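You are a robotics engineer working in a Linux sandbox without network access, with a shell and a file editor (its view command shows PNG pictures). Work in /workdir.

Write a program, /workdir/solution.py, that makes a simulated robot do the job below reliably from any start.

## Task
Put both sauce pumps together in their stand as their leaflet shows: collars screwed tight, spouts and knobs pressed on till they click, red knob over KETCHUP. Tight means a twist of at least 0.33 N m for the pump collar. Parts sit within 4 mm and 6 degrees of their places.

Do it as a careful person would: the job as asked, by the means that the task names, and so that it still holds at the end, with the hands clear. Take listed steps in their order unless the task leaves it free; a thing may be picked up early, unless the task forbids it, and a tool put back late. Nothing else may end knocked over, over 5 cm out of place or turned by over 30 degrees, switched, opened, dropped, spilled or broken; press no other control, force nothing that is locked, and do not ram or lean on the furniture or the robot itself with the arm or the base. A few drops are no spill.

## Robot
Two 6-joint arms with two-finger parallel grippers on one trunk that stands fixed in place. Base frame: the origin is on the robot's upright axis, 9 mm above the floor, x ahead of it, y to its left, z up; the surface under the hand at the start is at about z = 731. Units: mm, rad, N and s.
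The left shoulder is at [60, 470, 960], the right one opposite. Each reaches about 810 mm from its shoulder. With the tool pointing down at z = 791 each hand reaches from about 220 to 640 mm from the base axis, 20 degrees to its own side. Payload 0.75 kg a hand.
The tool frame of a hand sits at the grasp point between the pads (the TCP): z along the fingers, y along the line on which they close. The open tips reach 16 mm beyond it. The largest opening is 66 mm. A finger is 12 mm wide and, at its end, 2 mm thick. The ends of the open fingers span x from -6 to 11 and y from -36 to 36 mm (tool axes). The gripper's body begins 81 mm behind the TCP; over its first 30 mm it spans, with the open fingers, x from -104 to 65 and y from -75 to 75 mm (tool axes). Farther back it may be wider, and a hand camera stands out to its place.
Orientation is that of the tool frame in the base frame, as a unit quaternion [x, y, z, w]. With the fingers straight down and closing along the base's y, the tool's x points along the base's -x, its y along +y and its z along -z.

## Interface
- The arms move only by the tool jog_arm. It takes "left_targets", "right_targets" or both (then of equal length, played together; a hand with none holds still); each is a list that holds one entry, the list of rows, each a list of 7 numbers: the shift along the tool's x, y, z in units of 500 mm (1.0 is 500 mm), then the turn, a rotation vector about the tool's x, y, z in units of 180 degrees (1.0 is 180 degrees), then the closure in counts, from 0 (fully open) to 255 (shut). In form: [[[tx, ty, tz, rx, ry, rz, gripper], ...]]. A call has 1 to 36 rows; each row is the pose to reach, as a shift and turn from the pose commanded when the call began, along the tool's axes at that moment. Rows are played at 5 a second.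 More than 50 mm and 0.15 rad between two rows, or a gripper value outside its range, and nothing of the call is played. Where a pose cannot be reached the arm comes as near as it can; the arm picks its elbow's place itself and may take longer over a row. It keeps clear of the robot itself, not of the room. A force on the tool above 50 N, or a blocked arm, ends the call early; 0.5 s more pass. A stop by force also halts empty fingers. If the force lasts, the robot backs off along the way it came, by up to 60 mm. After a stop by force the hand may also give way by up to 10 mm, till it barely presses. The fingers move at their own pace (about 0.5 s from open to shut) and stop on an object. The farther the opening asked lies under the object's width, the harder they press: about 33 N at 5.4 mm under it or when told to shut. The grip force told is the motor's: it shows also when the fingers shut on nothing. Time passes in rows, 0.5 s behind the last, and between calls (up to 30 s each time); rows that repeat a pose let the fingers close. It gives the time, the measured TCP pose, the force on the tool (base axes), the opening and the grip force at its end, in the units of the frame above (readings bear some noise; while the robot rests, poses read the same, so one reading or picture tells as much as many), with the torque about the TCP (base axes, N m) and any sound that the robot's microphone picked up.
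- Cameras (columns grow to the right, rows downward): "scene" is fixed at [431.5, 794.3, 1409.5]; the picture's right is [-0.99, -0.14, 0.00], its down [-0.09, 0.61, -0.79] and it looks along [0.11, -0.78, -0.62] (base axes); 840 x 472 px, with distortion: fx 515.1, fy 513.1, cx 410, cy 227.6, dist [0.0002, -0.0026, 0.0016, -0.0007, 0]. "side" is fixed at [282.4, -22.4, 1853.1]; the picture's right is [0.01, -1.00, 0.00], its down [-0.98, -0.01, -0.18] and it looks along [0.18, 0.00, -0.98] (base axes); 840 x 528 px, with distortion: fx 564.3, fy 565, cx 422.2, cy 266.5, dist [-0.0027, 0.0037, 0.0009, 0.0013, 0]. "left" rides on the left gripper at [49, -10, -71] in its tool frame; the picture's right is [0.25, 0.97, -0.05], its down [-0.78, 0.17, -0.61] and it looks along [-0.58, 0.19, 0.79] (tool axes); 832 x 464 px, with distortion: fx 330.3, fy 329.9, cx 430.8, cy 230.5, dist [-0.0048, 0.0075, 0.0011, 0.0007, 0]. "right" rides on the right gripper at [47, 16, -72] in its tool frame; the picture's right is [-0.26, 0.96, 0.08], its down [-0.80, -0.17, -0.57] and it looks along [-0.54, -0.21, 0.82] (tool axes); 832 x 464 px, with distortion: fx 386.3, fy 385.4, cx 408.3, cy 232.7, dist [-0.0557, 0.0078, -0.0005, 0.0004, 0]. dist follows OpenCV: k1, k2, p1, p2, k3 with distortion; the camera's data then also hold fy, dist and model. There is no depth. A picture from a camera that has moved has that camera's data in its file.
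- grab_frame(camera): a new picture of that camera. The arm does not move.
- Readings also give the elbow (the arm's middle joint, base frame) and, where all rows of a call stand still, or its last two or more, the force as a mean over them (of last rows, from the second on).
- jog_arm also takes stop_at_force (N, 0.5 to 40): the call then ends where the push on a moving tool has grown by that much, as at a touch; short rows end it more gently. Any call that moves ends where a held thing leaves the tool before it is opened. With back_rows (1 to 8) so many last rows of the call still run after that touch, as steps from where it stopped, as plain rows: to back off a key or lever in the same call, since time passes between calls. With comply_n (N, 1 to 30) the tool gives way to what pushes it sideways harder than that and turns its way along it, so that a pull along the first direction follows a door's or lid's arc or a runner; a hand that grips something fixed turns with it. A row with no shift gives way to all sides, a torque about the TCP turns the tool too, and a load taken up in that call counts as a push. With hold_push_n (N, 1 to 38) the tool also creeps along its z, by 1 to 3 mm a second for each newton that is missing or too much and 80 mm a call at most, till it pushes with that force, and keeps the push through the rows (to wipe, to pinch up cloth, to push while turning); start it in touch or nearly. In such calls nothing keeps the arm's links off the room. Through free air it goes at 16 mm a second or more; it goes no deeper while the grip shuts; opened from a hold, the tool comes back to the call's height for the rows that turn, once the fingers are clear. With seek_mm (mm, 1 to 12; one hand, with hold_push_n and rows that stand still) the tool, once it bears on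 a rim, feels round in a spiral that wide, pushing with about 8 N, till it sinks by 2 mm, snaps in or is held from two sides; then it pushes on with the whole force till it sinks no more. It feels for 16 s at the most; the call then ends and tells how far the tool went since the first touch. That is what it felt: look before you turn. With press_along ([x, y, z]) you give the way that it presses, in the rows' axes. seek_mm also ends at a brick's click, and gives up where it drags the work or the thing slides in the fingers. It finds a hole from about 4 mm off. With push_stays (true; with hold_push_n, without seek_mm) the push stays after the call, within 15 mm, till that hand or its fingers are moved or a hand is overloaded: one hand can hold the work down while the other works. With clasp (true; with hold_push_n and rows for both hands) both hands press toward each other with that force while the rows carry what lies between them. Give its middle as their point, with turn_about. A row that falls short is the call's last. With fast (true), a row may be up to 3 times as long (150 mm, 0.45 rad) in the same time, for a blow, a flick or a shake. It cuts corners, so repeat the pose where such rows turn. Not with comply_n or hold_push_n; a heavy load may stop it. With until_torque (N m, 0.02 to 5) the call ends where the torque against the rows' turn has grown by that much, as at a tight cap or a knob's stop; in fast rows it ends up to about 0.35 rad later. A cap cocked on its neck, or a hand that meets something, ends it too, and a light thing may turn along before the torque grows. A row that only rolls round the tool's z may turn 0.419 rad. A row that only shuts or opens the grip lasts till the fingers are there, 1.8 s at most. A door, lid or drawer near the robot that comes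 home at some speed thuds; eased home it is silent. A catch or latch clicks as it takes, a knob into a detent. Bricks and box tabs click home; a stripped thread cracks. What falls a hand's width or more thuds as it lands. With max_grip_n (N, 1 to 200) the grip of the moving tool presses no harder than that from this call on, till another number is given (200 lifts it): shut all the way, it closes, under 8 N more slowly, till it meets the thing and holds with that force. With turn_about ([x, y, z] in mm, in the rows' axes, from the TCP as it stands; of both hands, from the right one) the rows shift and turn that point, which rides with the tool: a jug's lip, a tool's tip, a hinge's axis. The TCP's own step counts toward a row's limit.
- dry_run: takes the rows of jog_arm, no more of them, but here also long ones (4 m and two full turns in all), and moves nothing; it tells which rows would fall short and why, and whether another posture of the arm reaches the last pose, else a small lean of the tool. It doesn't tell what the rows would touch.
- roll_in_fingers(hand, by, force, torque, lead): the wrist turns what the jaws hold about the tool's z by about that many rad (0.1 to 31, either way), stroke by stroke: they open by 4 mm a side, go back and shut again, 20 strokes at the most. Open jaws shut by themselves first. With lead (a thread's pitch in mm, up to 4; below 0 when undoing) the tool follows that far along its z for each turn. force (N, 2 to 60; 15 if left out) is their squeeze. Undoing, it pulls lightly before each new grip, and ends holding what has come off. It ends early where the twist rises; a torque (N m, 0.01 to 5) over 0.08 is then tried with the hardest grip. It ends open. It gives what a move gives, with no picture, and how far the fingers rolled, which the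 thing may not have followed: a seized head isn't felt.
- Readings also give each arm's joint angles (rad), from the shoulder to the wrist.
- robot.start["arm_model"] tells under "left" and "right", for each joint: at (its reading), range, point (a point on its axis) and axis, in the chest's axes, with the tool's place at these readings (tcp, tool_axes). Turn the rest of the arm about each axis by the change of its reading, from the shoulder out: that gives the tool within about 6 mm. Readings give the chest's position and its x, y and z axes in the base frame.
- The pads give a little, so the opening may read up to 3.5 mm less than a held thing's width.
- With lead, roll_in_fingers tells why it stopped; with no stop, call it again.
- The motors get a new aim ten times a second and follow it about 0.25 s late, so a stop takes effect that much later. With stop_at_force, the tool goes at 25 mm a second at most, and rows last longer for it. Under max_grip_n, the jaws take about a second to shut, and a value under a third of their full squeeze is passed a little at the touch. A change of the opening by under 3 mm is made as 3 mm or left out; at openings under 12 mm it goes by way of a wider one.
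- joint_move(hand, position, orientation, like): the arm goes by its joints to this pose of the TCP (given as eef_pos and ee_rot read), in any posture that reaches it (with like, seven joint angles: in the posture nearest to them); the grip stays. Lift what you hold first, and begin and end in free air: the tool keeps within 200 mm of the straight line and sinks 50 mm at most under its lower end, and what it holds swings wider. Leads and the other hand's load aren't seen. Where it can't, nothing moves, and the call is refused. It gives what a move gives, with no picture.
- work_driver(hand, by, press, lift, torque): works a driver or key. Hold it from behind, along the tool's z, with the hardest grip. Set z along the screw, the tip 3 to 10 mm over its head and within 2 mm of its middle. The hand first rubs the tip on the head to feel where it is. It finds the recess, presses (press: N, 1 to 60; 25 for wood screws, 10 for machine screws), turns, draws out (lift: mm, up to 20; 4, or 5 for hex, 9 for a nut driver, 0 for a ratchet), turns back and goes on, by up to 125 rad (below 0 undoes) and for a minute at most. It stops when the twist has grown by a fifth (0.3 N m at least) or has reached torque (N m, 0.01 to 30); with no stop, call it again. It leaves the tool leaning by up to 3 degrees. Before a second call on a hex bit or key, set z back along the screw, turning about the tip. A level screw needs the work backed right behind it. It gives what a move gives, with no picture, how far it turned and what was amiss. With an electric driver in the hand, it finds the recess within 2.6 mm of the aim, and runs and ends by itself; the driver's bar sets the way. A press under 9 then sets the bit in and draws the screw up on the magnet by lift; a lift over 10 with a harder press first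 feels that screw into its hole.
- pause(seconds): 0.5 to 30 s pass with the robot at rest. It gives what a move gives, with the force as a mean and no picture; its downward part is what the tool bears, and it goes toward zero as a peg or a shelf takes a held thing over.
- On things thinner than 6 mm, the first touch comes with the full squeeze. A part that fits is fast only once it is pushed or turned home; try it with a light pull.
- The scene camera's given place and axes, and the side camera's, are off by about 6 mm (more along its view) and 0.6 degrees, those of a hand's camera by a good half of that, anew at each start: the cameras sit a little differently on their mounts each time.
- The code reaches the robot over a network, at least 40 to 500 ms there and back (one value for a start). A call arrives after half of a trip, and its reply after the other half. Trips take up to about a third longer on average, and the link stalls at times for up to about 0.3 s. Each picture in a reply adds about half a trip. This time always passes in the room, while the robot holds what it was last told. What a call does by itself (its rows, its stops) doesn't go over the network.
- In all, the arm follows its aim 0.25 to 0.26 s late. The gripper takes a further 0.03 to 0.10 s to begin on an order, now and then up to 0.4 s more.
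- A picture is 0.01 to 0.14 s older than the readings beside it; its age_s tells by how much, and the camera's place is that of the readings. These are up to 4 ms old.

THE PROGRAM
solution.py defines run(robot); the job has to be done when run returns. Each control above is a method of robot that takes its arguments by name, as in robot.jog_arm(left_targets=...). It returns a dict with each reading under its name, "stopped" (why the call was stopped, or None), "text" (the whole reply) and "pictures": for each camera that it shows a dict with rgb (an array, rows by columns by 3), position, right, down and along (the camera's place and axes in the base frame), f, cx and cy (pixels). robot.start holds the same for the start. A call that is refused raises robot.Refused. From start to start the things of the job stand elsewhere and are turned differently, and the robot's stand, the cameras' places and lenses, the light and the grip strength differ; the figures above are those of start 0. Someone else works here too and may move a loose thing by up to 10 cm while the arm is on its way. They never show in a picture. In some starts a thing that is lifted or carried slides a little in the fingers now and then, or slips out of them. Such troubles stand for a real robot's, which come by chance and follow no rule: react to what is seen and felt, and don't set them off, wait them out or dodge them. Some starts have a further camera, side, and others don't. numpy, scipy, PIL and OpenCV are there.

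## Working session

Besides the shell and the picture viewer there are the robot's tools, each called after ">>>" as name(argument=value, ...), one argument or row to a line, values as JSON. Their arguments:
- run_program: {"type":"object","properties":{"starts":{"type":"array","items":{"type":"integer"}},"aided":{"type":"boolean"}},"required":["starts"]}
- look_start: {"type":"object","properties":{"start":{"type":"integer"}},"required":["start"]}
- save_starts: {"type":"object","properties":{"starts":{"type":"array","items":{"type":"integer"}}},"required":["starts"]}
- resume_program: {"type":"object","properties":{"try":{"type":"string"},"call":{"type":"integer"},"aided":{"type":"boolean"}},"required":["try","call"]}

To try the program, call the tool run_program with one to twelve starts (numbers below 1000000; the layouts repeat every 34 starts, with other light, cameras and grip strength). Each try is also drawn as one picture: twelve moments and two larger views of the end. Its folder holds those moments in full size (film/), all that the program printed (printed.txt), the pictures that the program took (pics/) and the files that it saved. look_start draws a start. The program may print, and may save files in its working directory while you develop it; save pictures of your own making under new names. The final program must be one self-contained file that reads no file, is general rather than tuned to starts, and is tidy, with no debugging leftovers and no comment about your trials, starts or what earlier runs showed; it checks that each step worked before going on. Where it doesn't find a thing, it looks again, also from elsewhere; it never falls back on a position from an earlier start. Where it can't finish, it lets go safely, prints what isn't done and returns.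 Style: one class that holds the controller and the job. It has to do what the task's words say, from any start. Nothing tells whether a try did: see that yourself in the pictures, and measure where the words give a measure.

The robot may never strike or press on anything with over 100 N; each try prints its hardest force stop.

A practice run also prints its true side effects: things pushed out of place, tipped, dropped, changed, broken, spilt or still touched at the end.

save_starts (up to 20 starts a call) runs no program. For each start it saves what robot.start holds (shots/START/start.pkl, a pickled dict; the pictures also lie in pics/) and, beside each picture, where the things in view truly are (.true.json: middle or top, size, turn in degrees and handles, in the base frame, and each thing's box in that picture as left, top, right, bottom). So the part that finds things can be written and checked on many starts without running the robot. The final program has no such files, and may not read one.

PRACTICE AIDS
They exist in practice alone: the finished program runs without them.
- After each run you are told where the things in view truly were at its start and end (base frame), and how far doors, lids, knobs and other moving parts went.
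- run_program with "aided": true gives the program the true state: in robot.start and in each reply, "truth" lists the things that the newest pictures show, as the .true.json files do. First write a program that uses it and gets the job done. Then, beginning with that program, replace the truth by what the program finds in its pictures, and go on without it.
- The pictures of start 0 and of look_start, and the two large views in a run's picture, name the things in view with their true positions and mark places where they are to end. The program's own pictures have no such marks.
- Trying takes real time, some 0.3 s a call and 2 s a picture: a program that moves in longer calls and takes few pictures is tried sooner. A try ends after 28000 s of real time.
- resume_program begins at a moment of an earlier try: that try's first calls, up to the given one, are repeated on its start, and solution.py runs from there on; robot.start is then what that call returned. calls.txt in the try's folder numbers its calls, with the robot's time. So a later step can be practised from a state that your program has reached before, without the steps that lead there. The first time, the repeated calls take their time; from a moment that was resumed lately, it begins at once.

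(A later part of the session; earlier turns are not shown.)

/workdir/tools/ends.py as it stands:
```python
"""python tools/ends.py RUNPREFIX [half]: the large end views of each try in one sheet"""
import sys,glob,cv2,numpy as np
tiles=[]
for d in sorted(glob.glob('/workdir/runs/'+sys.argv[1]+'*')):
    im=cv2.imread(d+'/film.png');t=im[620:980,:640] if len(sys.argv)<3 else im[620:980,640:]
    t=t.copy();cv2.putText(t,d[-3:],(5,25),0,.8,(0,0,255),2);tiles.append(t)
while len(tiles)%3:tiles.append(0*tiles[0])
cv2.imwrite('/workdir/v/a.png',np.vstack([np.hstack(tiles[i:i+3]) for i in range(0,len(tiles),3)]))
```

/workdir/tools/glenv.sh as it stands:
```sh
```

>>> run_program(
  starts=[400,401,402,403,404,405,406,407,408,409,410,411],
  aided=false,
)

```text
start 400: the program ran to its end; ended at 2376 s after 1092 calls; force stops 0; side effects: none; picture: runs/044_start400/film.png
truly, at the start (base frame, mm): drip pan middle [400.0, 194.0, 757.0], turned 95.0 degrees; drip grate middle [444.0, -304.0, 758.0], turned 87.0 degrees; pump barrel middle [524.0, 120.0, 796.0], turned -70.0 degrees; valve ball middle [520.0, 280.0, 758.0], turned -102.0 degrees; pump spring middle [510.0, 217.0, 774.0], turned 176.0 degrees; pump plunger middle [518.0, 181.0, 785.0], turned 93.0 degrees; sauce jar middle [614.0, 146.0, 794.0], turned -146.0 degrees; pump lid middle [616.0, 272.0, 763.0], turned 94.0 degrees; pump barrel middle [397.0, 8.0, 796.0], turned -111.0 degrees; valve ball middle [395.0, -242.0, 749.0], turned -91.0 degrees; pump spring middle [500.0, -307.0, 774.0], turned 82.0 degrees; pump plunger middle [428.0, -431.0, 785.0], turned 124.0 degrees; sauce jar middle [625.0, -243.0, 794.0], turned -81.0 degrees; pump lid middle [653.0, -370.0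, 763.0], turned -156.0 degrees; pump collar middle [472.0, 114.0, 763.0], turned -95.0 degrees; pump spout middle [498.0, 341.0, 757.0], turned -20.0 degrees
truly, at the end (base frame, mm): drip pan middle [471.0, -50.0, 765.0], turned -85.0 degrees; drip grate middle [473.0, -50.0, 770.0], turned 95.0 degrees; pump plunger middle [569.0, 8.0, 871.0], turned 35.0 degrees; sauce jar middle [552.0, 8.0, 802.0], turned -87.0 degrees; pump lid middle [551.0, 8.0, 851.0], turned -88.0 degrees; pump plunger middle [579.0, -93.0, 872.0], turned 13.0 degrees; sauce jar middle [561.0, -94.0, 802.0], turned -87.0 degrees; pump lid middle [561.0, -94.0, 851.0], turned -88.0 degrees; pump collar middle [568.0, 9.0, 864.0], turned -22.0 degrees; pump spout middle [495.0, 6.0, 876.0], turned -87.0 degrees; red pump knob middle [571.0, 9.0, 907.0], turned 114.0 degrees; pump collar middle [578.0, -93.0, 864.0], turned -179.0 degrees; pump spout middle [505.0, -96.0, 876.0], turned -86.0 degrees; yellow pump knob middle [580.0, -92.0, 907.0], turned 137.0 degrees
Trouble: the left arm was stopped in row 10 (left hand): the held thing left the tool; th
Trouble: the spout has slid in the grip
Trouble: the spout has slid in the grip
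Trouble: the spout does not go in
Trouble: the left arm was stopped in row 4 (left hand): the held thing left the tool; the
Both pumps are put together.

start 401: the program ran to its end; ended at 1532 s after 867 calls; force stops 0; side effects: none; picture: runs/044_start401/film.png
truly, at the start (base frame, mm): drip pan middle [422.0, 163.0, 759.0], turned -92.0 degrees; drip grate middle [406.0, -332.0, 760.0], turned 98.0 degrees; pump barrel middle [495.0, 59.0, 797.0], turned 53.0 degrees; valve ball middle [483.0, 240.0, 760.0], turned -14.0 degrees; pump spring middle [434.0, 286.0, 776.0], turned 11.0 degrees; pump plunger middle [506.0, 96.0, 787.0], turned 21.0 degrees; sauce jar middle [614.0, 98.0, 796.0], turned 138.0 degrees; pump lid middle [613.0, 237.0, 764.0], turned 83.0 degrees; pump barrel middle [522.0, -261.0, 797.0], turned 24.0 degrees; valve ball middle [491.0, -479.0, 760.0], turned 85.0 degrees; pump spring middle [394.0, -94.0, 776.0], turned 62.0 degrees; pump plunger middle [521.0, -404.0, 787.0], turned -147.0 degrees; sauce jar middle [600.0, -282.0, 796.0], turned 157.0 degrees; pump lid middle [604.0, -425.0, 764.0], turned 156.0 degrees; pump collar middle [384.0, 32.0, 765.0], turned -20.0 degrees; pump spout middle [513.0, 284.0, 754.0], turned 8.0 degrees
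truly, at the end (base frame, mm): drip pan middle [459.0, -93.0, 766.0], turned -92.0 degrees; drip grate middle [458.0, -94.0, 771.0], turned 88.0 degrees; pump barrel middle [567.0, -45.0, 830.0], turned 44.0 degrees; valve ball middle [567.0, -45.0, 798.0], turned 32.0 degrees; pump spring middle [567.0, -45.0, 816.0], turned -21.0 degrees; pump plunger middle [567.0, -45.0, 874.0], turned 6.0 degrees; sauce jar middle [549.0, -45.0, 803.0], turned 87.0 degrees; pump lid middle [550.0, -45.0, 854.0], turned -93.0 degrees; pump barrel middle [561.0, -148.0, 830.0], turned 29.0 degrees; valve ball middle [561.0, -148.0, 798.0], turned -88.0 degrees; pump spring middle [561.0, -148.0, 816.0], turned 36.0 degrees; pump plunger middle [562.0, -148.0, 874.0], turned -132.0 degrees; sauce jar middle [546.0, -147.0, 803.0], turned 86.0 degrees; pump lid middle [545.0, -147.0, 854.0], turned -95.0 degrees; pump collar middle [567.0, -46.0, 866.0], turned 131.0 degrees; pump spout middle [493.0, -42.0, 878.0], turned -93.0 degrees
Trouble: the knob has moved
Both pumps are put together.

start 402: the program ran to its end; ended at 2062 s after 1181 calls; force stops 0; side effects: none; picture: runs/044_start402/film.png
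truly, at the start (base frame, mm): drip pan middle [430.0, 243.0, 751.0], turned 94.0 degrees; drip grate middle [466.0, -273.0, 752.0], turned 94.0 degrees; pump barrel middle [422.0, -63.0, 791.0], turned -74.0 degrees; valve ball middle [501.0, 305.0, 752.0], turned -79.0 degrees; pump spring middle [491.0, 266.0, 769.0], turned 16.0 degrees; pump plunger middle [537.0, 246.0, 780.0], turned -121.0 degrees; sauce jar middle [632.0, 187.0, 789.0], turned 124.0 degrees; pump lid middle [622.0, 319.0, 756.0], turned 175.0 degrees; pump barrel middle [516.0, -160.0, 791.0], turned -96.0 degrees; valve ball middle [530.0, -328.0, 756.0], turned -86.0 degrees; pump spring middle [585.0, -241.0, 769.0], turned -80.0 degrees; pump plunger middle [460.0, -405.0, 780.0], turned 86.0 degrees; sauce jar middle [663.0, -175.0, 789.0], turned 111.0 degrees; pump lid middle [679.0, -355.0, 756.0], turned 63.0 degrees; pump collar middle [513.0, 164.0, 757.0], turned 97.0 degrees; pump spout middle [518.0, 336.0, 751.0], turned 171.0 degrees
truly, at the end (base frame, mm): drip pan middle [497.0, -10.0, 759.0], turned -86.0 degrees; drip grate middle [497.0, -10.0, 764.0], turned 93.0 degrees; sauce jar middle [585.0, 47.0, 797.0], turned 92.0 degrees; pump lid middle [586.0, 46.0, 848.0], turned -89.0 degrees; pump plunger middle [610.0, -59.0, 869.0], turned 139.0 degrees; sauce jar middle [591.0, -58.0, 797.0], turned 92.0 degrees; pump lid middle [592.0, -59.0, 848.0], turned -88.0 degrees; pump collar middle [603.0, 47.0, 861.0], turned 137.0 degrees; pump spout middle [527.0, 45.0, 874.0], turned -88.0 degrees; red pump knob middle [603.0, 45.0, 906.0], turned 40.0 degrees; pump collar middle [609.0, -58.0, 861.0], turned -57.0 degrees; pump spout middle [533.0, -61.0, 874.0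], turned -88.0 degrees; yellow pump knob middle [610.0, -60.0, 906.0], turned -36.0 degrees
Trouble: the left arm was stopped in row 6 (left hand): the held thing left the tool; the
Trouble: the pan has slid in the grip
Trouble: the pan sits badly in the hand
Trouble: the pan sits badly in the hand
Trouble: the left arm was stopped in row 6 (left hand): the held thing left the tool; the
Trouble: the ball has moved
Trouble: the spout cannot be reached
Trouble: the way to the ball is blocked
Trouble: the way to the ball is blocked
Trouble: the way to the ball is blocked
Trouble: the way to the ball is blocked
Trouble: the ball has moved
Trouble: the way to the ball is blocked
Trouble: the ball has moved
Trouble: the way to the ball is blocked
Trouble: the way to the ball is blocked
Trouble: the right arm was stopped in row 5 (right hand): the held thing left the tool; t
Both pumps are put together.

start 403: the program ran to its end; ended at 1374 s after 816 calls; force stops 0; side effects: none; picture: runs/044_start403/film.png
truly, at the start (base frame, mm): drip pan middle [360.0, 248.0, 752.0], turned 92.0 degrees; drip grate middle [386.0, -38.0, 748.0], turned 100.0 degrees; pump barrel middle [509.0, 244.0, 790.0], turned 96.0 degrees; valve ball middle [397.0, 423.0, 753.0], turned -111.0 degrees; pump spring middle [431.0, 253.0, 769.0], turned 12.0 degrees; pump plunger middle [496.0, 328.0, 780.0], turned 48.0 degrees; sauce jar middle [598.0, 261.0, 788.0], turned 113.0 degrees; pump lid middle [578.0, 375.0, 757.0], turned -73.0 degrees; pump barrel middle [538.0, -84.0, 790.0], turned 50.0 degrees; valve ball middle [569.0, -184.0, 753.0], turned 176.0 degrees; pump spring middle [422.0, -205.0, 769.0], turned 180.0 degrees; pump plunger middle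 [421.0, -270.0, 780.0], turned 56.0 degrees; sauce jar middle [637.0, -113.0, 788.0], turned 76.0 degrees; pump lid middle [643.0, -238.0, 757.0], turned -29.0 degrees; pump collar middle [374.0, 110.0, 758.0], turned 20.0 degrees; pump spout middle [471.0, 430.0, 772.0], turned -85.0 degrees
truly, at the end (base frame, mm): drip pan middle [454.0, 75.0, 759.0], turned 95.0 degrees; drip grate middle [454.0, 73.0, 764.0], turned 95.0 degrees; pump plunger middle [552.0, 134.0, 866.0], turned 27.0 degrees; sauce jar middle [537.0, 133.0, 796.0], turned 93.0 degrees; pump lid middle [536.0, 134.0, 845.0], turned -86.0 degrees; pump plunger middle [565.0, 33.0, 866.0], turned 108.0 degrees; sauce jar middle [547.0, 32.0, 796.0], turned 93.0 degrees; pump lid middle [548.0, 33.0, 845.0], turned -87.0 degrees; pump collar middle [553.0, 135.0, 858.0], turned -172.0 degrees; pump spout middle [480.0, 130.0, 870.0], turned -86.0 degrees; red pump knob middle [552.0, 134.0, 901.0], turned -93.0 degrees; pump collar middle [565.0, 34.0, 858.0], turned -44.0 degrees; pump spout middle [492.0, 29.0, 870.0], turned -86.0 degrees; yellow pump knob middle [565.0, 33.0, 901.0], turned -123.0 degrees
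Trouble: the knob has moved
Both pumps are put together.

start 404: the program ran to its end; ended at 1741 s after 872 calls; force stops 0; side effects: none; picture: runs/044_start404/film.png
truly, at the start (base frame, mm): drip pan middle [381.0, 318.0, 760.0], turned -90.0 degrees; drip grate middle [427.0, -283.0, 761.0], turned 96.0 degrees; pump barrel middle [368.0, 76.0, 800.0], turned -36.0 degrees; valve ball middle [411.0, 442.0, 761.0], turned -6.0 degrees; pump spring middle [538.0, -137.0, 778.0], turned -128.0 degrees; pump plunger middle [505.0, 303.0, 789.0], turned -60.0 degrees; sauce jar middle [586.0, 262.0, 798.0], turned -173.0 degrees; pump lid middle [589.0, 439.0, 765.0], turned 116.0 degrees; pump barrel middle [384.0, -3.0, 800.0], turned 24.0 degrees; valve ball middle [393.0, -121.0, 761.0], turned 71.0 degrees; pump spring middle [564.0, -210.0, 778.0], turned 79.0 degrees; pump plunger middle [455.0, 379.0, 789.0], turned 10.0 degrees; sauce jar middle [634.0, -124.0, 798.0], turned 85.0 degrees; pump lid middle [638.0, -264.0, 765.0], turned -36.0 degrees; pump collar middle [448.0, 234.0, 766.0], turned 47.0 degrees; pump spout middle [472.0, 433.0, 781.0], turned -86.0 degrees
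truly, at the end (base frame, mm): drip pan middle [452.0, 64.0, 768.0], turned -85.0 degrees; drip grate middle [450.0, 64.0, 773.0], turned 95.0 degrees; pump barrel middle [555.0, 123.0, 833.0], turned -46.0 degrees; valve ball middle [555.0, 123.0, 800.0], turned -111.0 degrees; pump spring middle [555.0, 123.0, 819.0], turned -151.0 degrees; pump plunger middle [563.0, 19.0, 879.0], turned -12.0 degrees; sauce jar middle [537.0, 123.0, 806.0], turned 93.0 degrees; pump lid middle [537.0, 123.0, 857.0], turned -89.0 degrees; pump barrel middle [563.0, 19.0, 833.0], turned 1.0 degrees; pump spring middle [563.0, 19.0, 819.0], turned 20.0 degrees; pump plunger middle [555.0, 124.0, 878.0], turned 2.0 degrees; sauce jar middle [546.0, 18.0, 806.0], turned 93.0 degrees; pump lid middle [546.0, 19.0, 857.0], turned -88.0 degrees; pump collar middle [555.0, 124.0, 870.0], turned 167.0 degrees; pump spout middle [479.0, 121.0, 883.0], turned -88.0 degrees; red pump knob middle [554.0, 126.0, 915.0], turned 150.0 degrees
Trouble: the pan has slid in the grip
Trouble: the pan has slid in the grip
Both pumps are put together.

start 405: the program ran to its end; ended at 1608 s after 902 calls; force stops 0; side effects: none; picture: runs/044_start405/film.png
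truly, at the start (base frame, mm): drip pan middle [412.0, 162.0, 761.0], turned 94.0 degrees; drip grate middle [422.0, -351.0, 762.0], turned 84.0 degrees; pump barrel middle [418.0, 294.0, 800.0], turned 148.0 degrees; valve ball middle [465.0, 253.0, 762.0], turned -165.0 degrees; pump spring middle [514.0, 247.0, 778.0], turned 61.0 degrees; pump plunger middle [404.0, -137.0, 790.0], turned 27.0 degrees; sauce jar middle [609.0, 107.0, 799.0], turned 167.0 degrees; pump lid middle [591.0, 263.0, 766.0], turned -172.0 degrees; pump barrel middle [476.0, -234.0, 800.0], turned -133.0 degrees; valve ball middle [565.0, -405.0, 762.0], turned 100.0 degrees; pump spring middle [557.0, -348.0, 778.0], turned 164.0 degrees; pump plunger middle [472.0, -467.0, 790.0], turned -22.0 degrees; sauce jar middle [646.0, -270.0, 799.0], turned 80.0 degrees; pump lid middle [675.0, -390.0, 766.0], turned 93.0 degrees; pump collar middle [480.0, 106.0, 767.0], turned -112.0 degrees; pump spout middle [497.0, 301.0, 756.0], turned 21.0 degrees
truly, at the end (base frame, mm): drip pan middle [481.0, -92.0, 769.0], turned 95.0 degrees; drip grate middle [480.0, -92.0, 774.0], turned 95.0 degrees; pump barrel middle [584.0, -31.0, 833.0], turned 143.0 degrees; valve ball middle [584.0, -31.0, 801.0], turned -26.0 degrees; pump spring middle [584.0, -31.0, 819.0], turned 78.0 degrees; pump plunger middle [584.0, -31.0, 878.0], turned 87.0 degrees; sauce jar middle [567.0, -32.0, 807.0], turned 92.0 degrees; pump lid middle [567.0, -32.0, 858.0], turned -89.0 degrees; pump barrel middle [591.0, -137.0, 833.0], turned -138.0 degrees; valve ball middle [591.0, -137.0, 801.0], turned 141.0 degrees; pump spring middle [592.0, -137.0, 819.0], turned 179.0 degrees; pump plunger middle [592.0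, -137.0, 878.0], turned 44.0 degrees; sauce jar middle [574.0, -136.0, 807.0], turned 92.0 degrees; pump lid middle [574.0, -137.0, 858.0], turned -89.0 degrees; pump collar middle [584.0, -32.0, 870.0], turned -58.0 degrees; pump spout middle [509.0, -34.0, 883.0], turned -87.0 degrees
Both pumps are put together.

start 406: the program ran to its end; ended at 1719 s after 1048 calls; force stops 0; side effects: none; picture: runs/044_start406/film.png
truly, at the start (base frame, mm): drip pan middle [434.0, 245.0, 750.0], turned 82.0 degrees; drip grate middle [398.0, -301.0, 751.0], turned -102.0 degrees; pump barrel middle [546.0, 153.0, 790.0], turned -85.0 degrees; valve ball middle [444.0, 375.0, 751.0], turned 41.0 degrees; pump spring middle [564.0, 300.0, 768.0], turned 175.0 degrees; pump plunger middle [559.0, 252.0, 779.0], turned -134.0 degrees; sauce jar middle [644.0, 178.0, 788.0], turned 108.0 degrees; pump lid middle [651.0, 307.0, 755.0], turned 87.0 degrees; pump barrel middle [391.0, -111.0, 790.0], turned -95.0 degrees; pump spring middle [499.0, -342.0, 768.0], turned -65.0 degrees; pump plunger middle [525.0, -287.0, 779.0], turned 52.0 degrees; sauce jar middle [628.0, -219.0, 788.0], turned -93.0 degrees; pump lid middle [600.0, -364.0, 755.0], turned -140.0 degrees; pump collar middle [483.0, 139.0, 756.0], turned 12.0 degrees; pump spout middle [513.0, 373.0, 751.0], turned -128.0 degrees; red pump knob middle [392.0, 28.0, 758.0], turned -118.0 degrees
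truly, at the end (base frame, mm): drip pan middle [463.0, -16.0, 758.0], turned 87.0 degrees; drip grate middle [463.0, -15.0, 763.0], turned -93.0 degrees; pump barrel middle [575.0, 33.0, 824.0], turned -44.0 degrees; valve ball middle [575.0, 33.0, 791.0], turned 14.0 degrees; pump spring middle [575.0, 33.0, 809.0], turned -136.0 degrees; pump plunger middle [576.0, 32.0, 870.0], turned -87.0 degrees; sauce jar middle [558.0, 33.0, 796.0], turned 86.0 degrees; pump lid middle [557.0, 34.0, 849.0], turned -95.0 degrees; pump spring middle [572.0, -76.0, 809.0], turned 2.0 degrees; pump plunger middle [570.0, -77.0, 870.0], turned 29.0 degrees; sauce jar middle [553.0, -75.0, 796.0], turned -95.0 degrees; pump lid middle [553.0, -75.0, 849.0], turned -96.0 degrees; pump collar middle [575.0, 33.0, 862.0], turned 55.0 degrees; pump spout middle [498.0, 38.0, 874.0], turned -93.0 degrees; red pump knob middle [577.0, 31.0, 907.0], turned -171.0 degrees; pump collar middle [571.0, -77.0, 862.0], turned -67.0 degrees
Trouble: something lies in the way of the lid
Both pumps are put together.

start 407: the program ran to its end; ended at 1568 s after 908 calls; force stops 0; side effects: none; picture: runs/044_start407/film.png
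truly, at the start (base frame, mm): drip pan middle [417.0, 224.0, 761.0], turned 82.0 degrees; drip grate middle [355.0, -228.0, 757.0], turned 80.0 degrees; pump barrel middle [379.0, -62.0, 800.0], turned -92.0 degrees; valve ball middle [410.0, 100.0, 762.0], turned -55.0 degrees; pump spring middle [550.0, 296.0, 778.0], turned -62.0 degrees; pump plunger middle [522.0, 189.0, 789.0], turned -153.0 degrees; sauce jar middle [609.0, 157.0, 798.0], turned 2.0 degrees; pump lid middle [627.0, 281.0, 766.0], turned -99.0 degrees; pump barrel middle [506.0, -200.0, 800.0], turned -153.0 degrees; valve ball middle [454.0, -323.0, 762.0], turned -163.0 degrees; pump spring middle [392.0, -401.0, 778.0], turned 117.0 degrees; pump plunger middle [362.0, -105.0, 789.0], turned 8.0 degrees; sauce jar middle [599.0, -237.0, 798.0], turned 99.0 degrees; pump lid middle [588.0, -363.0, 766.0], turned 133.0 degrees; pump collar middle [487.0, 127.0, 767.0], turned 20.0 degrees; pump spout middle [516.0, 351.0, 756.0], turned 19.0 degrees
truly, at the end (base frame, mm): drip pan middle [450.0, -23.0, 768.0], turned 85.0 degrees; drip grate middle [449.0, -21.0, 773.0], turned 84.0 degrees; pump barrel middle [560.0, 22.0, 833.0], turned -88.0 degrees; pump spring middle [560.0, 22.0, 819.0], turned -39.0 degrees; pump plunger middle [561.0, 21.0, 878.0], turned -101.0 degrees; sauce jar middle [544.0, 22.0, 806.0], turned 84.0 degrees; pump lid middle [543.0, 23.0, 857.0], turned -96.0 degrees; pump barrel middle [553.0, -86.0, 833.0], turned -151.0 degrees; pump plunger middle [553.0, -86.0, 878.0], turned -3.0 degrees; sauce jar middle [536.0, -84.0, 806.0], turned 83.0 degrees; pump lid middle [535.0, -84.0, 857.0], turned -97.0 degrees; pump collar middle [560.0, 21.0, 870.0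], turned 158.0 degrees; pump spout middle [485.0, 28.0, 882.0], turned -95.0 degrees; red pump knob middle [562.0, 20.0, 915.0], turned 109.0 degrees; pump collar middle [553.0, -86.0, 870.0], turned -26.0 degrees; pump spout middle [478.0, -77.0, 882.0], turned -97.0 degrees
Trouble: the jar has moved
Both pumps are put together.

start 408: the program ran to its end; ended at 1686 s after 921 calls; force stops 0; side effects: none; picture: runs/044_start408/film.png
truly, at the start (base frame, mm): drip pan middle [483.0, 221.0, 748.0], turned 78.0 degrees; drip grate middle [415.0, -66.0, 744.0], turned -91.0 degrees; pump barrel middle [589.0, 131.0, 786.0], turned -64.0 degrees; valve ball middle [508.0, 343.0, 748.0], turned 171.0 degrees; pump spring middle [583.0, 291.0, 765.0], turned 81.0 degrees; pump plunger middle [601.0, 234.0, 775.0], turned -122.0 degrees; sauce jar middle [683.0, 137.0, 785.0], turned 72.0 degrees; pump lid middle [676.0, 258.0, 753.0], turned -180.0 degrees; pump barrel middle [401.0, -296.0, 786.0], turned -55.0 degrees; valve ball middle [547.0, -343.0, 748.0], turned -131.0 degrees; pump spring middle [410.0, -198.0, 765.0], turned 139.0 degrees; pump plunger middle [497.0, -260.0, 775.0], turned -23.0 degrees; sauce jar middle [617.0, -224.0, 785.0], turned 69.0 degrees; pump lid middle [624.0, -354.0, 753.0], turned 3.0 degrees; pump collar middle [532.0, 147.0, 753.0], turned 67.0 degrees; pump spout middle [587.0, 340.0, 747.0], turned 145.0 degrees
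truly, at the end (base frame, mm): drip pan middle [502.0, -28.0, 755.0], turned 84.0 degrees; drip grate middle [501.0, -28.0, 760.0], turned -96.0 degrees; pump barrel middle [612.0, 12.0, 818.0], turned -7.0 degrees; valve ball middle [612.0, 12.0, 787.0], turned 117.0 degrees; pump spring middle [612.0, 12.0, 804.0], turned 99.0 degrees; pump plunger middle [611.0, 13.0, 862.0], turned -71.0 degrees; sauce jar middle [595.0, 16.0, 792.0], turned 83.0 degrees; pump lid middle [595.0, 15.0, 842.0], turned -97.0 degrees; pump barrel middle [603.0, -89.0, 818.0], turned 1.0 degrees; valve ball middle [603.0, -89.0, 787.0], turned -12.0 degrees; pump plunger middle [603.0, -89.0, 863.0], turned 29.0 degrees; sauce jar middle [585.0, -87.0, 792.0], turned 82.0 degrees; pump lid middle [586.0, -86.0, 842.0], turned -98.0 degrees; pump collar middle [611.0, 13.0, 854.0], turned 163.0 degrees; pump spout middle [538.0, 22.0, 867.0], turned -97.0 degrees; red pump knob middle [610.0, 13.0, 898.0], turned -53.0 degrees
Both pumps are put together.

start 409: the program ran to its end; ended at 1813 s after 958 calls; force stops 0; side effects: none; picture: runs/044_start409/film.png
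truly, at the start (base frame, mm): drip pan middle [426.0, 138.0, 765.0], turned -110.0 degrees; drip grate middle [450.0, -305.0, 766.0], turned 89.0 degrees; pump barrel middle [525.0, 214.0, 804.0], turned -126.0 degrees; valve ball middle [538.0, 289.0, 766.0], turned -65.0 degrees; pump spring middle [504.0, 297.0, 782.0], turned -37.0 degrees; pump plunger middle [446.0, -10.0, 793.0], turned -144.0 degrees; sauce jar middle [669.0, 130.0, 802.0], turned -78.0 degrees; pump lid middle [672.0, 336.0, 770.0], turned 158.0 degrees; pump barrel middle [437.0, -101.0, 804.0], turned -172.0 degrees; valve ball middle [566.0, -261.0, 766.0], turned 109.0 degrees; pump spring middle [570.0, -436.0, 782.0], turned -150.0 degrees; pump plunger middle [434.0, -164.0, 793.0], turned 129.0 degrees; sauce jar middle [657.0, -243.0, 802.0], turned -22.0 degrees; pump lid middle [642.0, -369.0, 770.0], turned -28.0 degrees; pump collar middle [544.0, 144.0, 771.0], turned -114.0 degrees; pump spout middle [445.0, 327.0, 760.0], turned 18.0 degrees
truly, at the end (base frame, mm): drip pan middle [501.0, -51.0, 773.0], turned -91.0 degrees; drip grate middle [503.0, -53.0, 777.0], turned 89.0 degrees; pump barrel middle [607.0, -1.0, 836.0], turned 163.0 degrees; valve ball middle [607.0, -1.0, 804.0], turned -179.0 degrees; pump spring middle [607.0, -1.0, 822.0], turned -53.0 degrees; pump plunger middle [607.0, -1.0, 881.0], turned -98.0 degrees; sauce jar middle [590.0, -1.0, 810.0], turned -93.0 degrees; pump lid middle [590.0, 0.0, 860.0], turned -93.0 degrees; pump barrel middle [606.0, -107.0, 836.0], turned -143.0 degrees; valve ball middle [606.0, -107.0, 804.0], turned 44.0 degrees; pump spring middle [606.0, -107.0, 822.0], turned -91.0 degrees; pump plunger middle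 [606.0, -105.0, 881.0], turned 154.0 degrees; sauce jar middle [589.0, -104.0, 810.0], turned 87.0 degrees; pump lid middle [589.0, -105.0, 860.0], turned -94.0 degrees; pump collar middle [607.0, -1.0, 873.0], turned 180.0 degrees; pump spout middle [532.0, 3.0, 885.0], turned -92.0 degrees
Both pumps are put together.

start 410: the program ran to its end; ended at 1761 s after 1024 calls; force stops 0; side effects: none; picture: runs/044_start410/film.png
truly, at the start (base frame, mm): drip pan middle [458.0, 159.0, 755.0], turned 76.0 degrees; drip grate middle [386.0, -369.0, 756.0], turned -98.0 degrees; pump barrel middle [574.0, 74.0, 794.0], turned -76.0 degrees; valve ball middle [637.0, 257.0, 756.0], turned 109.0 degrees; pump spring middle [551.0, 264.0, 773.0], turned 114.0 degrees; pump plunger middle [515.0, 271.0, 784.0], turned 76.0 degrees; sauce jar middle [668.0, 51.0, 793.0], turned 82.0 degrees; pump lid middle [677.0, 173.0, 760.0], turned 176.0 degrees; pump barrel middle [405.0, -87.0, 794.0], turned -177.0 degrees; valve ball middle [487.0, -429.0, 756.0], turned -20.0 degrees; pump spring middle [469.0, -307.0, 773.0], turned 156.0 degrees; pump plunger middle [425.0, -242.0, 784.0], turned -159.0 degrees; sauce jar middle [606.0, -324.0, 793.0], turned 84.0 degrees; pump lid middle [596.0, -458.0, 760.0], turned -147.0 degrees; pump collar middle [510.0, 78.0, 761.0], turned -178.0 degrees; pump spout middle [590.0, 157.0, 755.0], turned 110.0 degrees
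truly, at the end (base frame, mm): drip pan middle [471.0, -116.0, 763.0], turned 83.0 degrees; drip grate middle [473.0, -116.0, 768.0], turned -97.0 degrees; pump barrel middle [580.0, -74.0, 827.0], turned -36.0 degrees; valve ball middle [580.0, -74.0, 795.0], turned 108.0 degrees; pump spring middle [581.0, -74.0, 813.0], turned 82.0 degrees; pump plunger middle [580.0, -74.0, 872.0], turned 36.0 degrees; sauce jar middle [564.0, -73.0, 801.0], turned -98.0 degrees; pump lid middle [563.0, -72.0, 852.0], turned -98.0 degrees; pump barrel middle [570.0, -180.0, 827.0], turned 150.0 degrees; valve ball middle [570.0, -180.0, 795.0], turned -17.0 degrees; pump spring middle [570.0, -180.0, 813.0], turned 171.0 degrees; pump plunger middle [568.0, -180.0, 872.0], turned -168.0 degrees; sauce jar middle [552.0, -178.0, 801.0], turned 82.0 degrees; pump lid middle [552.0, -177.0, 852.0], turned -99.0 degrees; pump collar middle [581.0, -75.0, 864.0], turned -7.0 degrees; pump spout middle [506.0, -64.0, 877.0], turned -98.0 degrees
Trouble: the pan has slid in the grip
Trouble: the pan does not go in
Trouble: the way to the barrel is blocked
Both pumps are put together.

start 411: the program ran to its end; ended at 2097 s after 1061 calls; force stops 0; side effects: none; picture: runs/044_start411/film.png
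truly, at the start (base frame, mm): drip pan middle [487.0, 221.0, 753.0], turned 92.0 degrees; drip grate middle [499.0, -254.0, 754.0], turned 92.0 degrees; pump barrel middle [606.0, 141.0, 791.0], turned 146.0 degrees; valve ball middle [473.0, 346.0, 754.0], turned 27.0 degrees; pump spring middle [588.0, 275.0, 769.0], turned 140.0 degrees; pump plunger middle [423.0, 28.0, 744.0], turned -90.0 degrees; sauce jar middle [685.0, 145.0, 789.0], turned 180.0 degrees; pump lid middle [690.0, 274.0, 758.0], turned 75.0 degrees; pump barrel middle [617.0, -187.0, 791.0], turned 112.0 degrees; valve ball middle [544.0, -402.0, 754.0], turned 24.0 degrees; pump spring middle [576.0, -317.0, 769.0], turned 90.0 degrees; pump plunger middle [606.0, -268.0, 780.0], turned -9.0 degrees; sauce jar middle [700.0, -201.0, 789.0], turned 85.0 degrees; pump lid middle [710.0, -319.0, 758.0], turned 12.0 degrees; pump collar middle [548.0, 136.0, 758.0], turned -10.0 degrees; pump spout middle [597.0, 342.0, 753.0], turned 164.0 degrees
truly, at the end (base frame, mm): drip pan middle [543.0, -27.0, 760.0], turned 92.0 degrees; drip grate middle [543.0, -25.0, 765.0], turned -88.0 degrees; pump barrel middle [646.0, 27.0, 822.0], turned -171.0 degrees; valve ball middle [646.0, 27.0, 791.0], turned -72.0 degrees; pump spring middle [646.0, 27.0, 809.0], turned 92.0 degrees; pump plunger middle [645.0, 28.0, 866.0], turned 69.0 degrees; sauce jar middle [628.0, 27.0, 797.0], turned 91.0 degrees; pump lid middle [629.0, 28.0, 846.0], turned -90.0 degrees; pump barrel middle [650.0, -73.0, 822.0], turned 80.0 degrees; valve ball middle [650.0, -73.0, 791.0], turned 130.0 degrees; pump spring middle [649.0, -73.0, 809.0], turned 157.0 degrees; pump plunger middle [649.0, -74.0, 866.0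], turned -57.0 degrees; sauce jar middle [632.0, -73.0, 797.0], turned 90.0 degrees; pump lid middle [632.0, -73.0, 846.0], turned -92.0 degrees; pump collar middle [646.0, 28.0, 858.0], turned -81.0 degrees; pump spout middle [597.0, 342.0, 753.0], turned 164.0 degrees
Trouble: the left arm was stopped in row 6 (left hand): the held thing left the tool; the
Trouble: the right arm was stopped in row 7 (right hand): the held thing left the tool; t
Trouble: the jar cannot be reached
Trouble: the jar has moved
Trouble: the lid has moved
Trouble: something lies in the way of the lid
Trouble: the way to the knob is blocked
Trouble: the way to the knob is blocked
Trouble: the way to the knob is blocked
Trouble: the way to the knob is blocked
Trouble: the way to the knob is blocked
Trouble: the way to the knob is blocked
Trouble: the way to the knob is blocked
Trouble: the way to the knob is blocked
Trouble: the way to the knob is blocked
Trouble: the way to the knob is blocked
Not done: knob, knob, spout, spout
```

```bash
cd /workdir && . tools/env.sh && python tools/ends.py 044 && ls runs/044_start411 && ls runs/044_start411/pics | tail -40 | grep png | tr '\n' ' ' && cat tools/pics.py tools/rebuild.py
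```

```text
calls.txt
film
film.png
pics
printed.txt
solution.py
903_right.png 904_left.png 909_right.png 910_left.png 912_right.png 918_right.png 923_right.png 929_right.png 934_right.png 939_right.png 944_right.png 949_right.png 954_right.png 959_right.png 964_right.png 970_right.png 975_right.png 980_right.png 991_right.png 996_right.png """python tools/pics.py RUN N,N,.. [cols] [crop x0,y0,x1,y1] [scale]: raw pictures -> v/a.png"""
import sys,glob,cv2,numpy as np,view
d=view.folder(sys.argv[1]);cols=int((sys.argv[3:]+[3])[0]);x0,y0,x1,y1=map(int,(sys.argv[4:]+['0,0,832,464'])[0].split(','));s=float((sys.argv[5:]+[.5])[0]);ims=[]
for n in sys.argv[2].split(','):
    f=glob.glob(f'{d}/pics/{int(n):03}_*.png')[0];im=cv2.resize(cv2.imread(f)[y0:y1,x0:x1],None,fx=s,fy=s,interpolation=cv2.INTER_AREA);cv2.putText(im,f.split('/')[-1][:-4],(3,14),0,.5,(0,255,255),1);ims.append(im)
ims+=[0*ims[0]]*(-len(ims)%cols)
cv2.imwrite('/workdir/v/a.png',np.vstack([np.hstack(ims[i:i+cols]) for i in range(0,len(ims),cols)]))
"""rebuild(run) -> controller surveyed from the pictures of a run that has no logs (needs save_starts)"""
from dev import *;import view
def picture(d,n):
    f=glob.glob(f'{d}/pics/{n:03}_*.png')[0];return f.split('_')[-1][:-4],dict(json.load(open(f[:-3]+'json')),rgb=cv2.imread(f)[...,::-1].copy())
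class Replay:
    Refused=KeyError
    def __init__(s,d):s.d=d;s.start=pickle.load(open(f'/workdir/shots/{d.split("_start")[1]}/start.pkl','rb'));s.queue=sorted(int(f.split('/')[-1].split('_')[0]) for f in glob.glob(d+'/pics/*.png') if '/000_' not in f)
    def say(s,*a):pass
    def grab_frame(s,camera):
        name,p=picture(s.d,s.queue.pop(0));assert name==camera,(name,camera);return dict(pictures={name:p})
def look(c,*ns):c.robot.queue=list(ns);c.moves+=1;return c.look(*[picture(c.robot.d,n)[0] for n in ns])
def rebuild(run):
    d=view.folder(run);R=Replay(d)
    if os.path.exists(d+'/rebuilt.pkl'):return load(d+'/rebuilt.pkl',R)
    c=PumpAssembly(R);c.watch=lambda *a,**k:True;c.survey();del c.watch;save(c,d+'/rebuilt.pkl');return c
def build_up(c,until):
    for kind,bay in c.steps():
        if kind.name==until:break
        b=c.berth(kind,bay);p=c.loose(kind.name)[0];c.seat(p,b,b.T);p.home=True;c.loosen(p,(.5,.5,2,1,1,.5))
```

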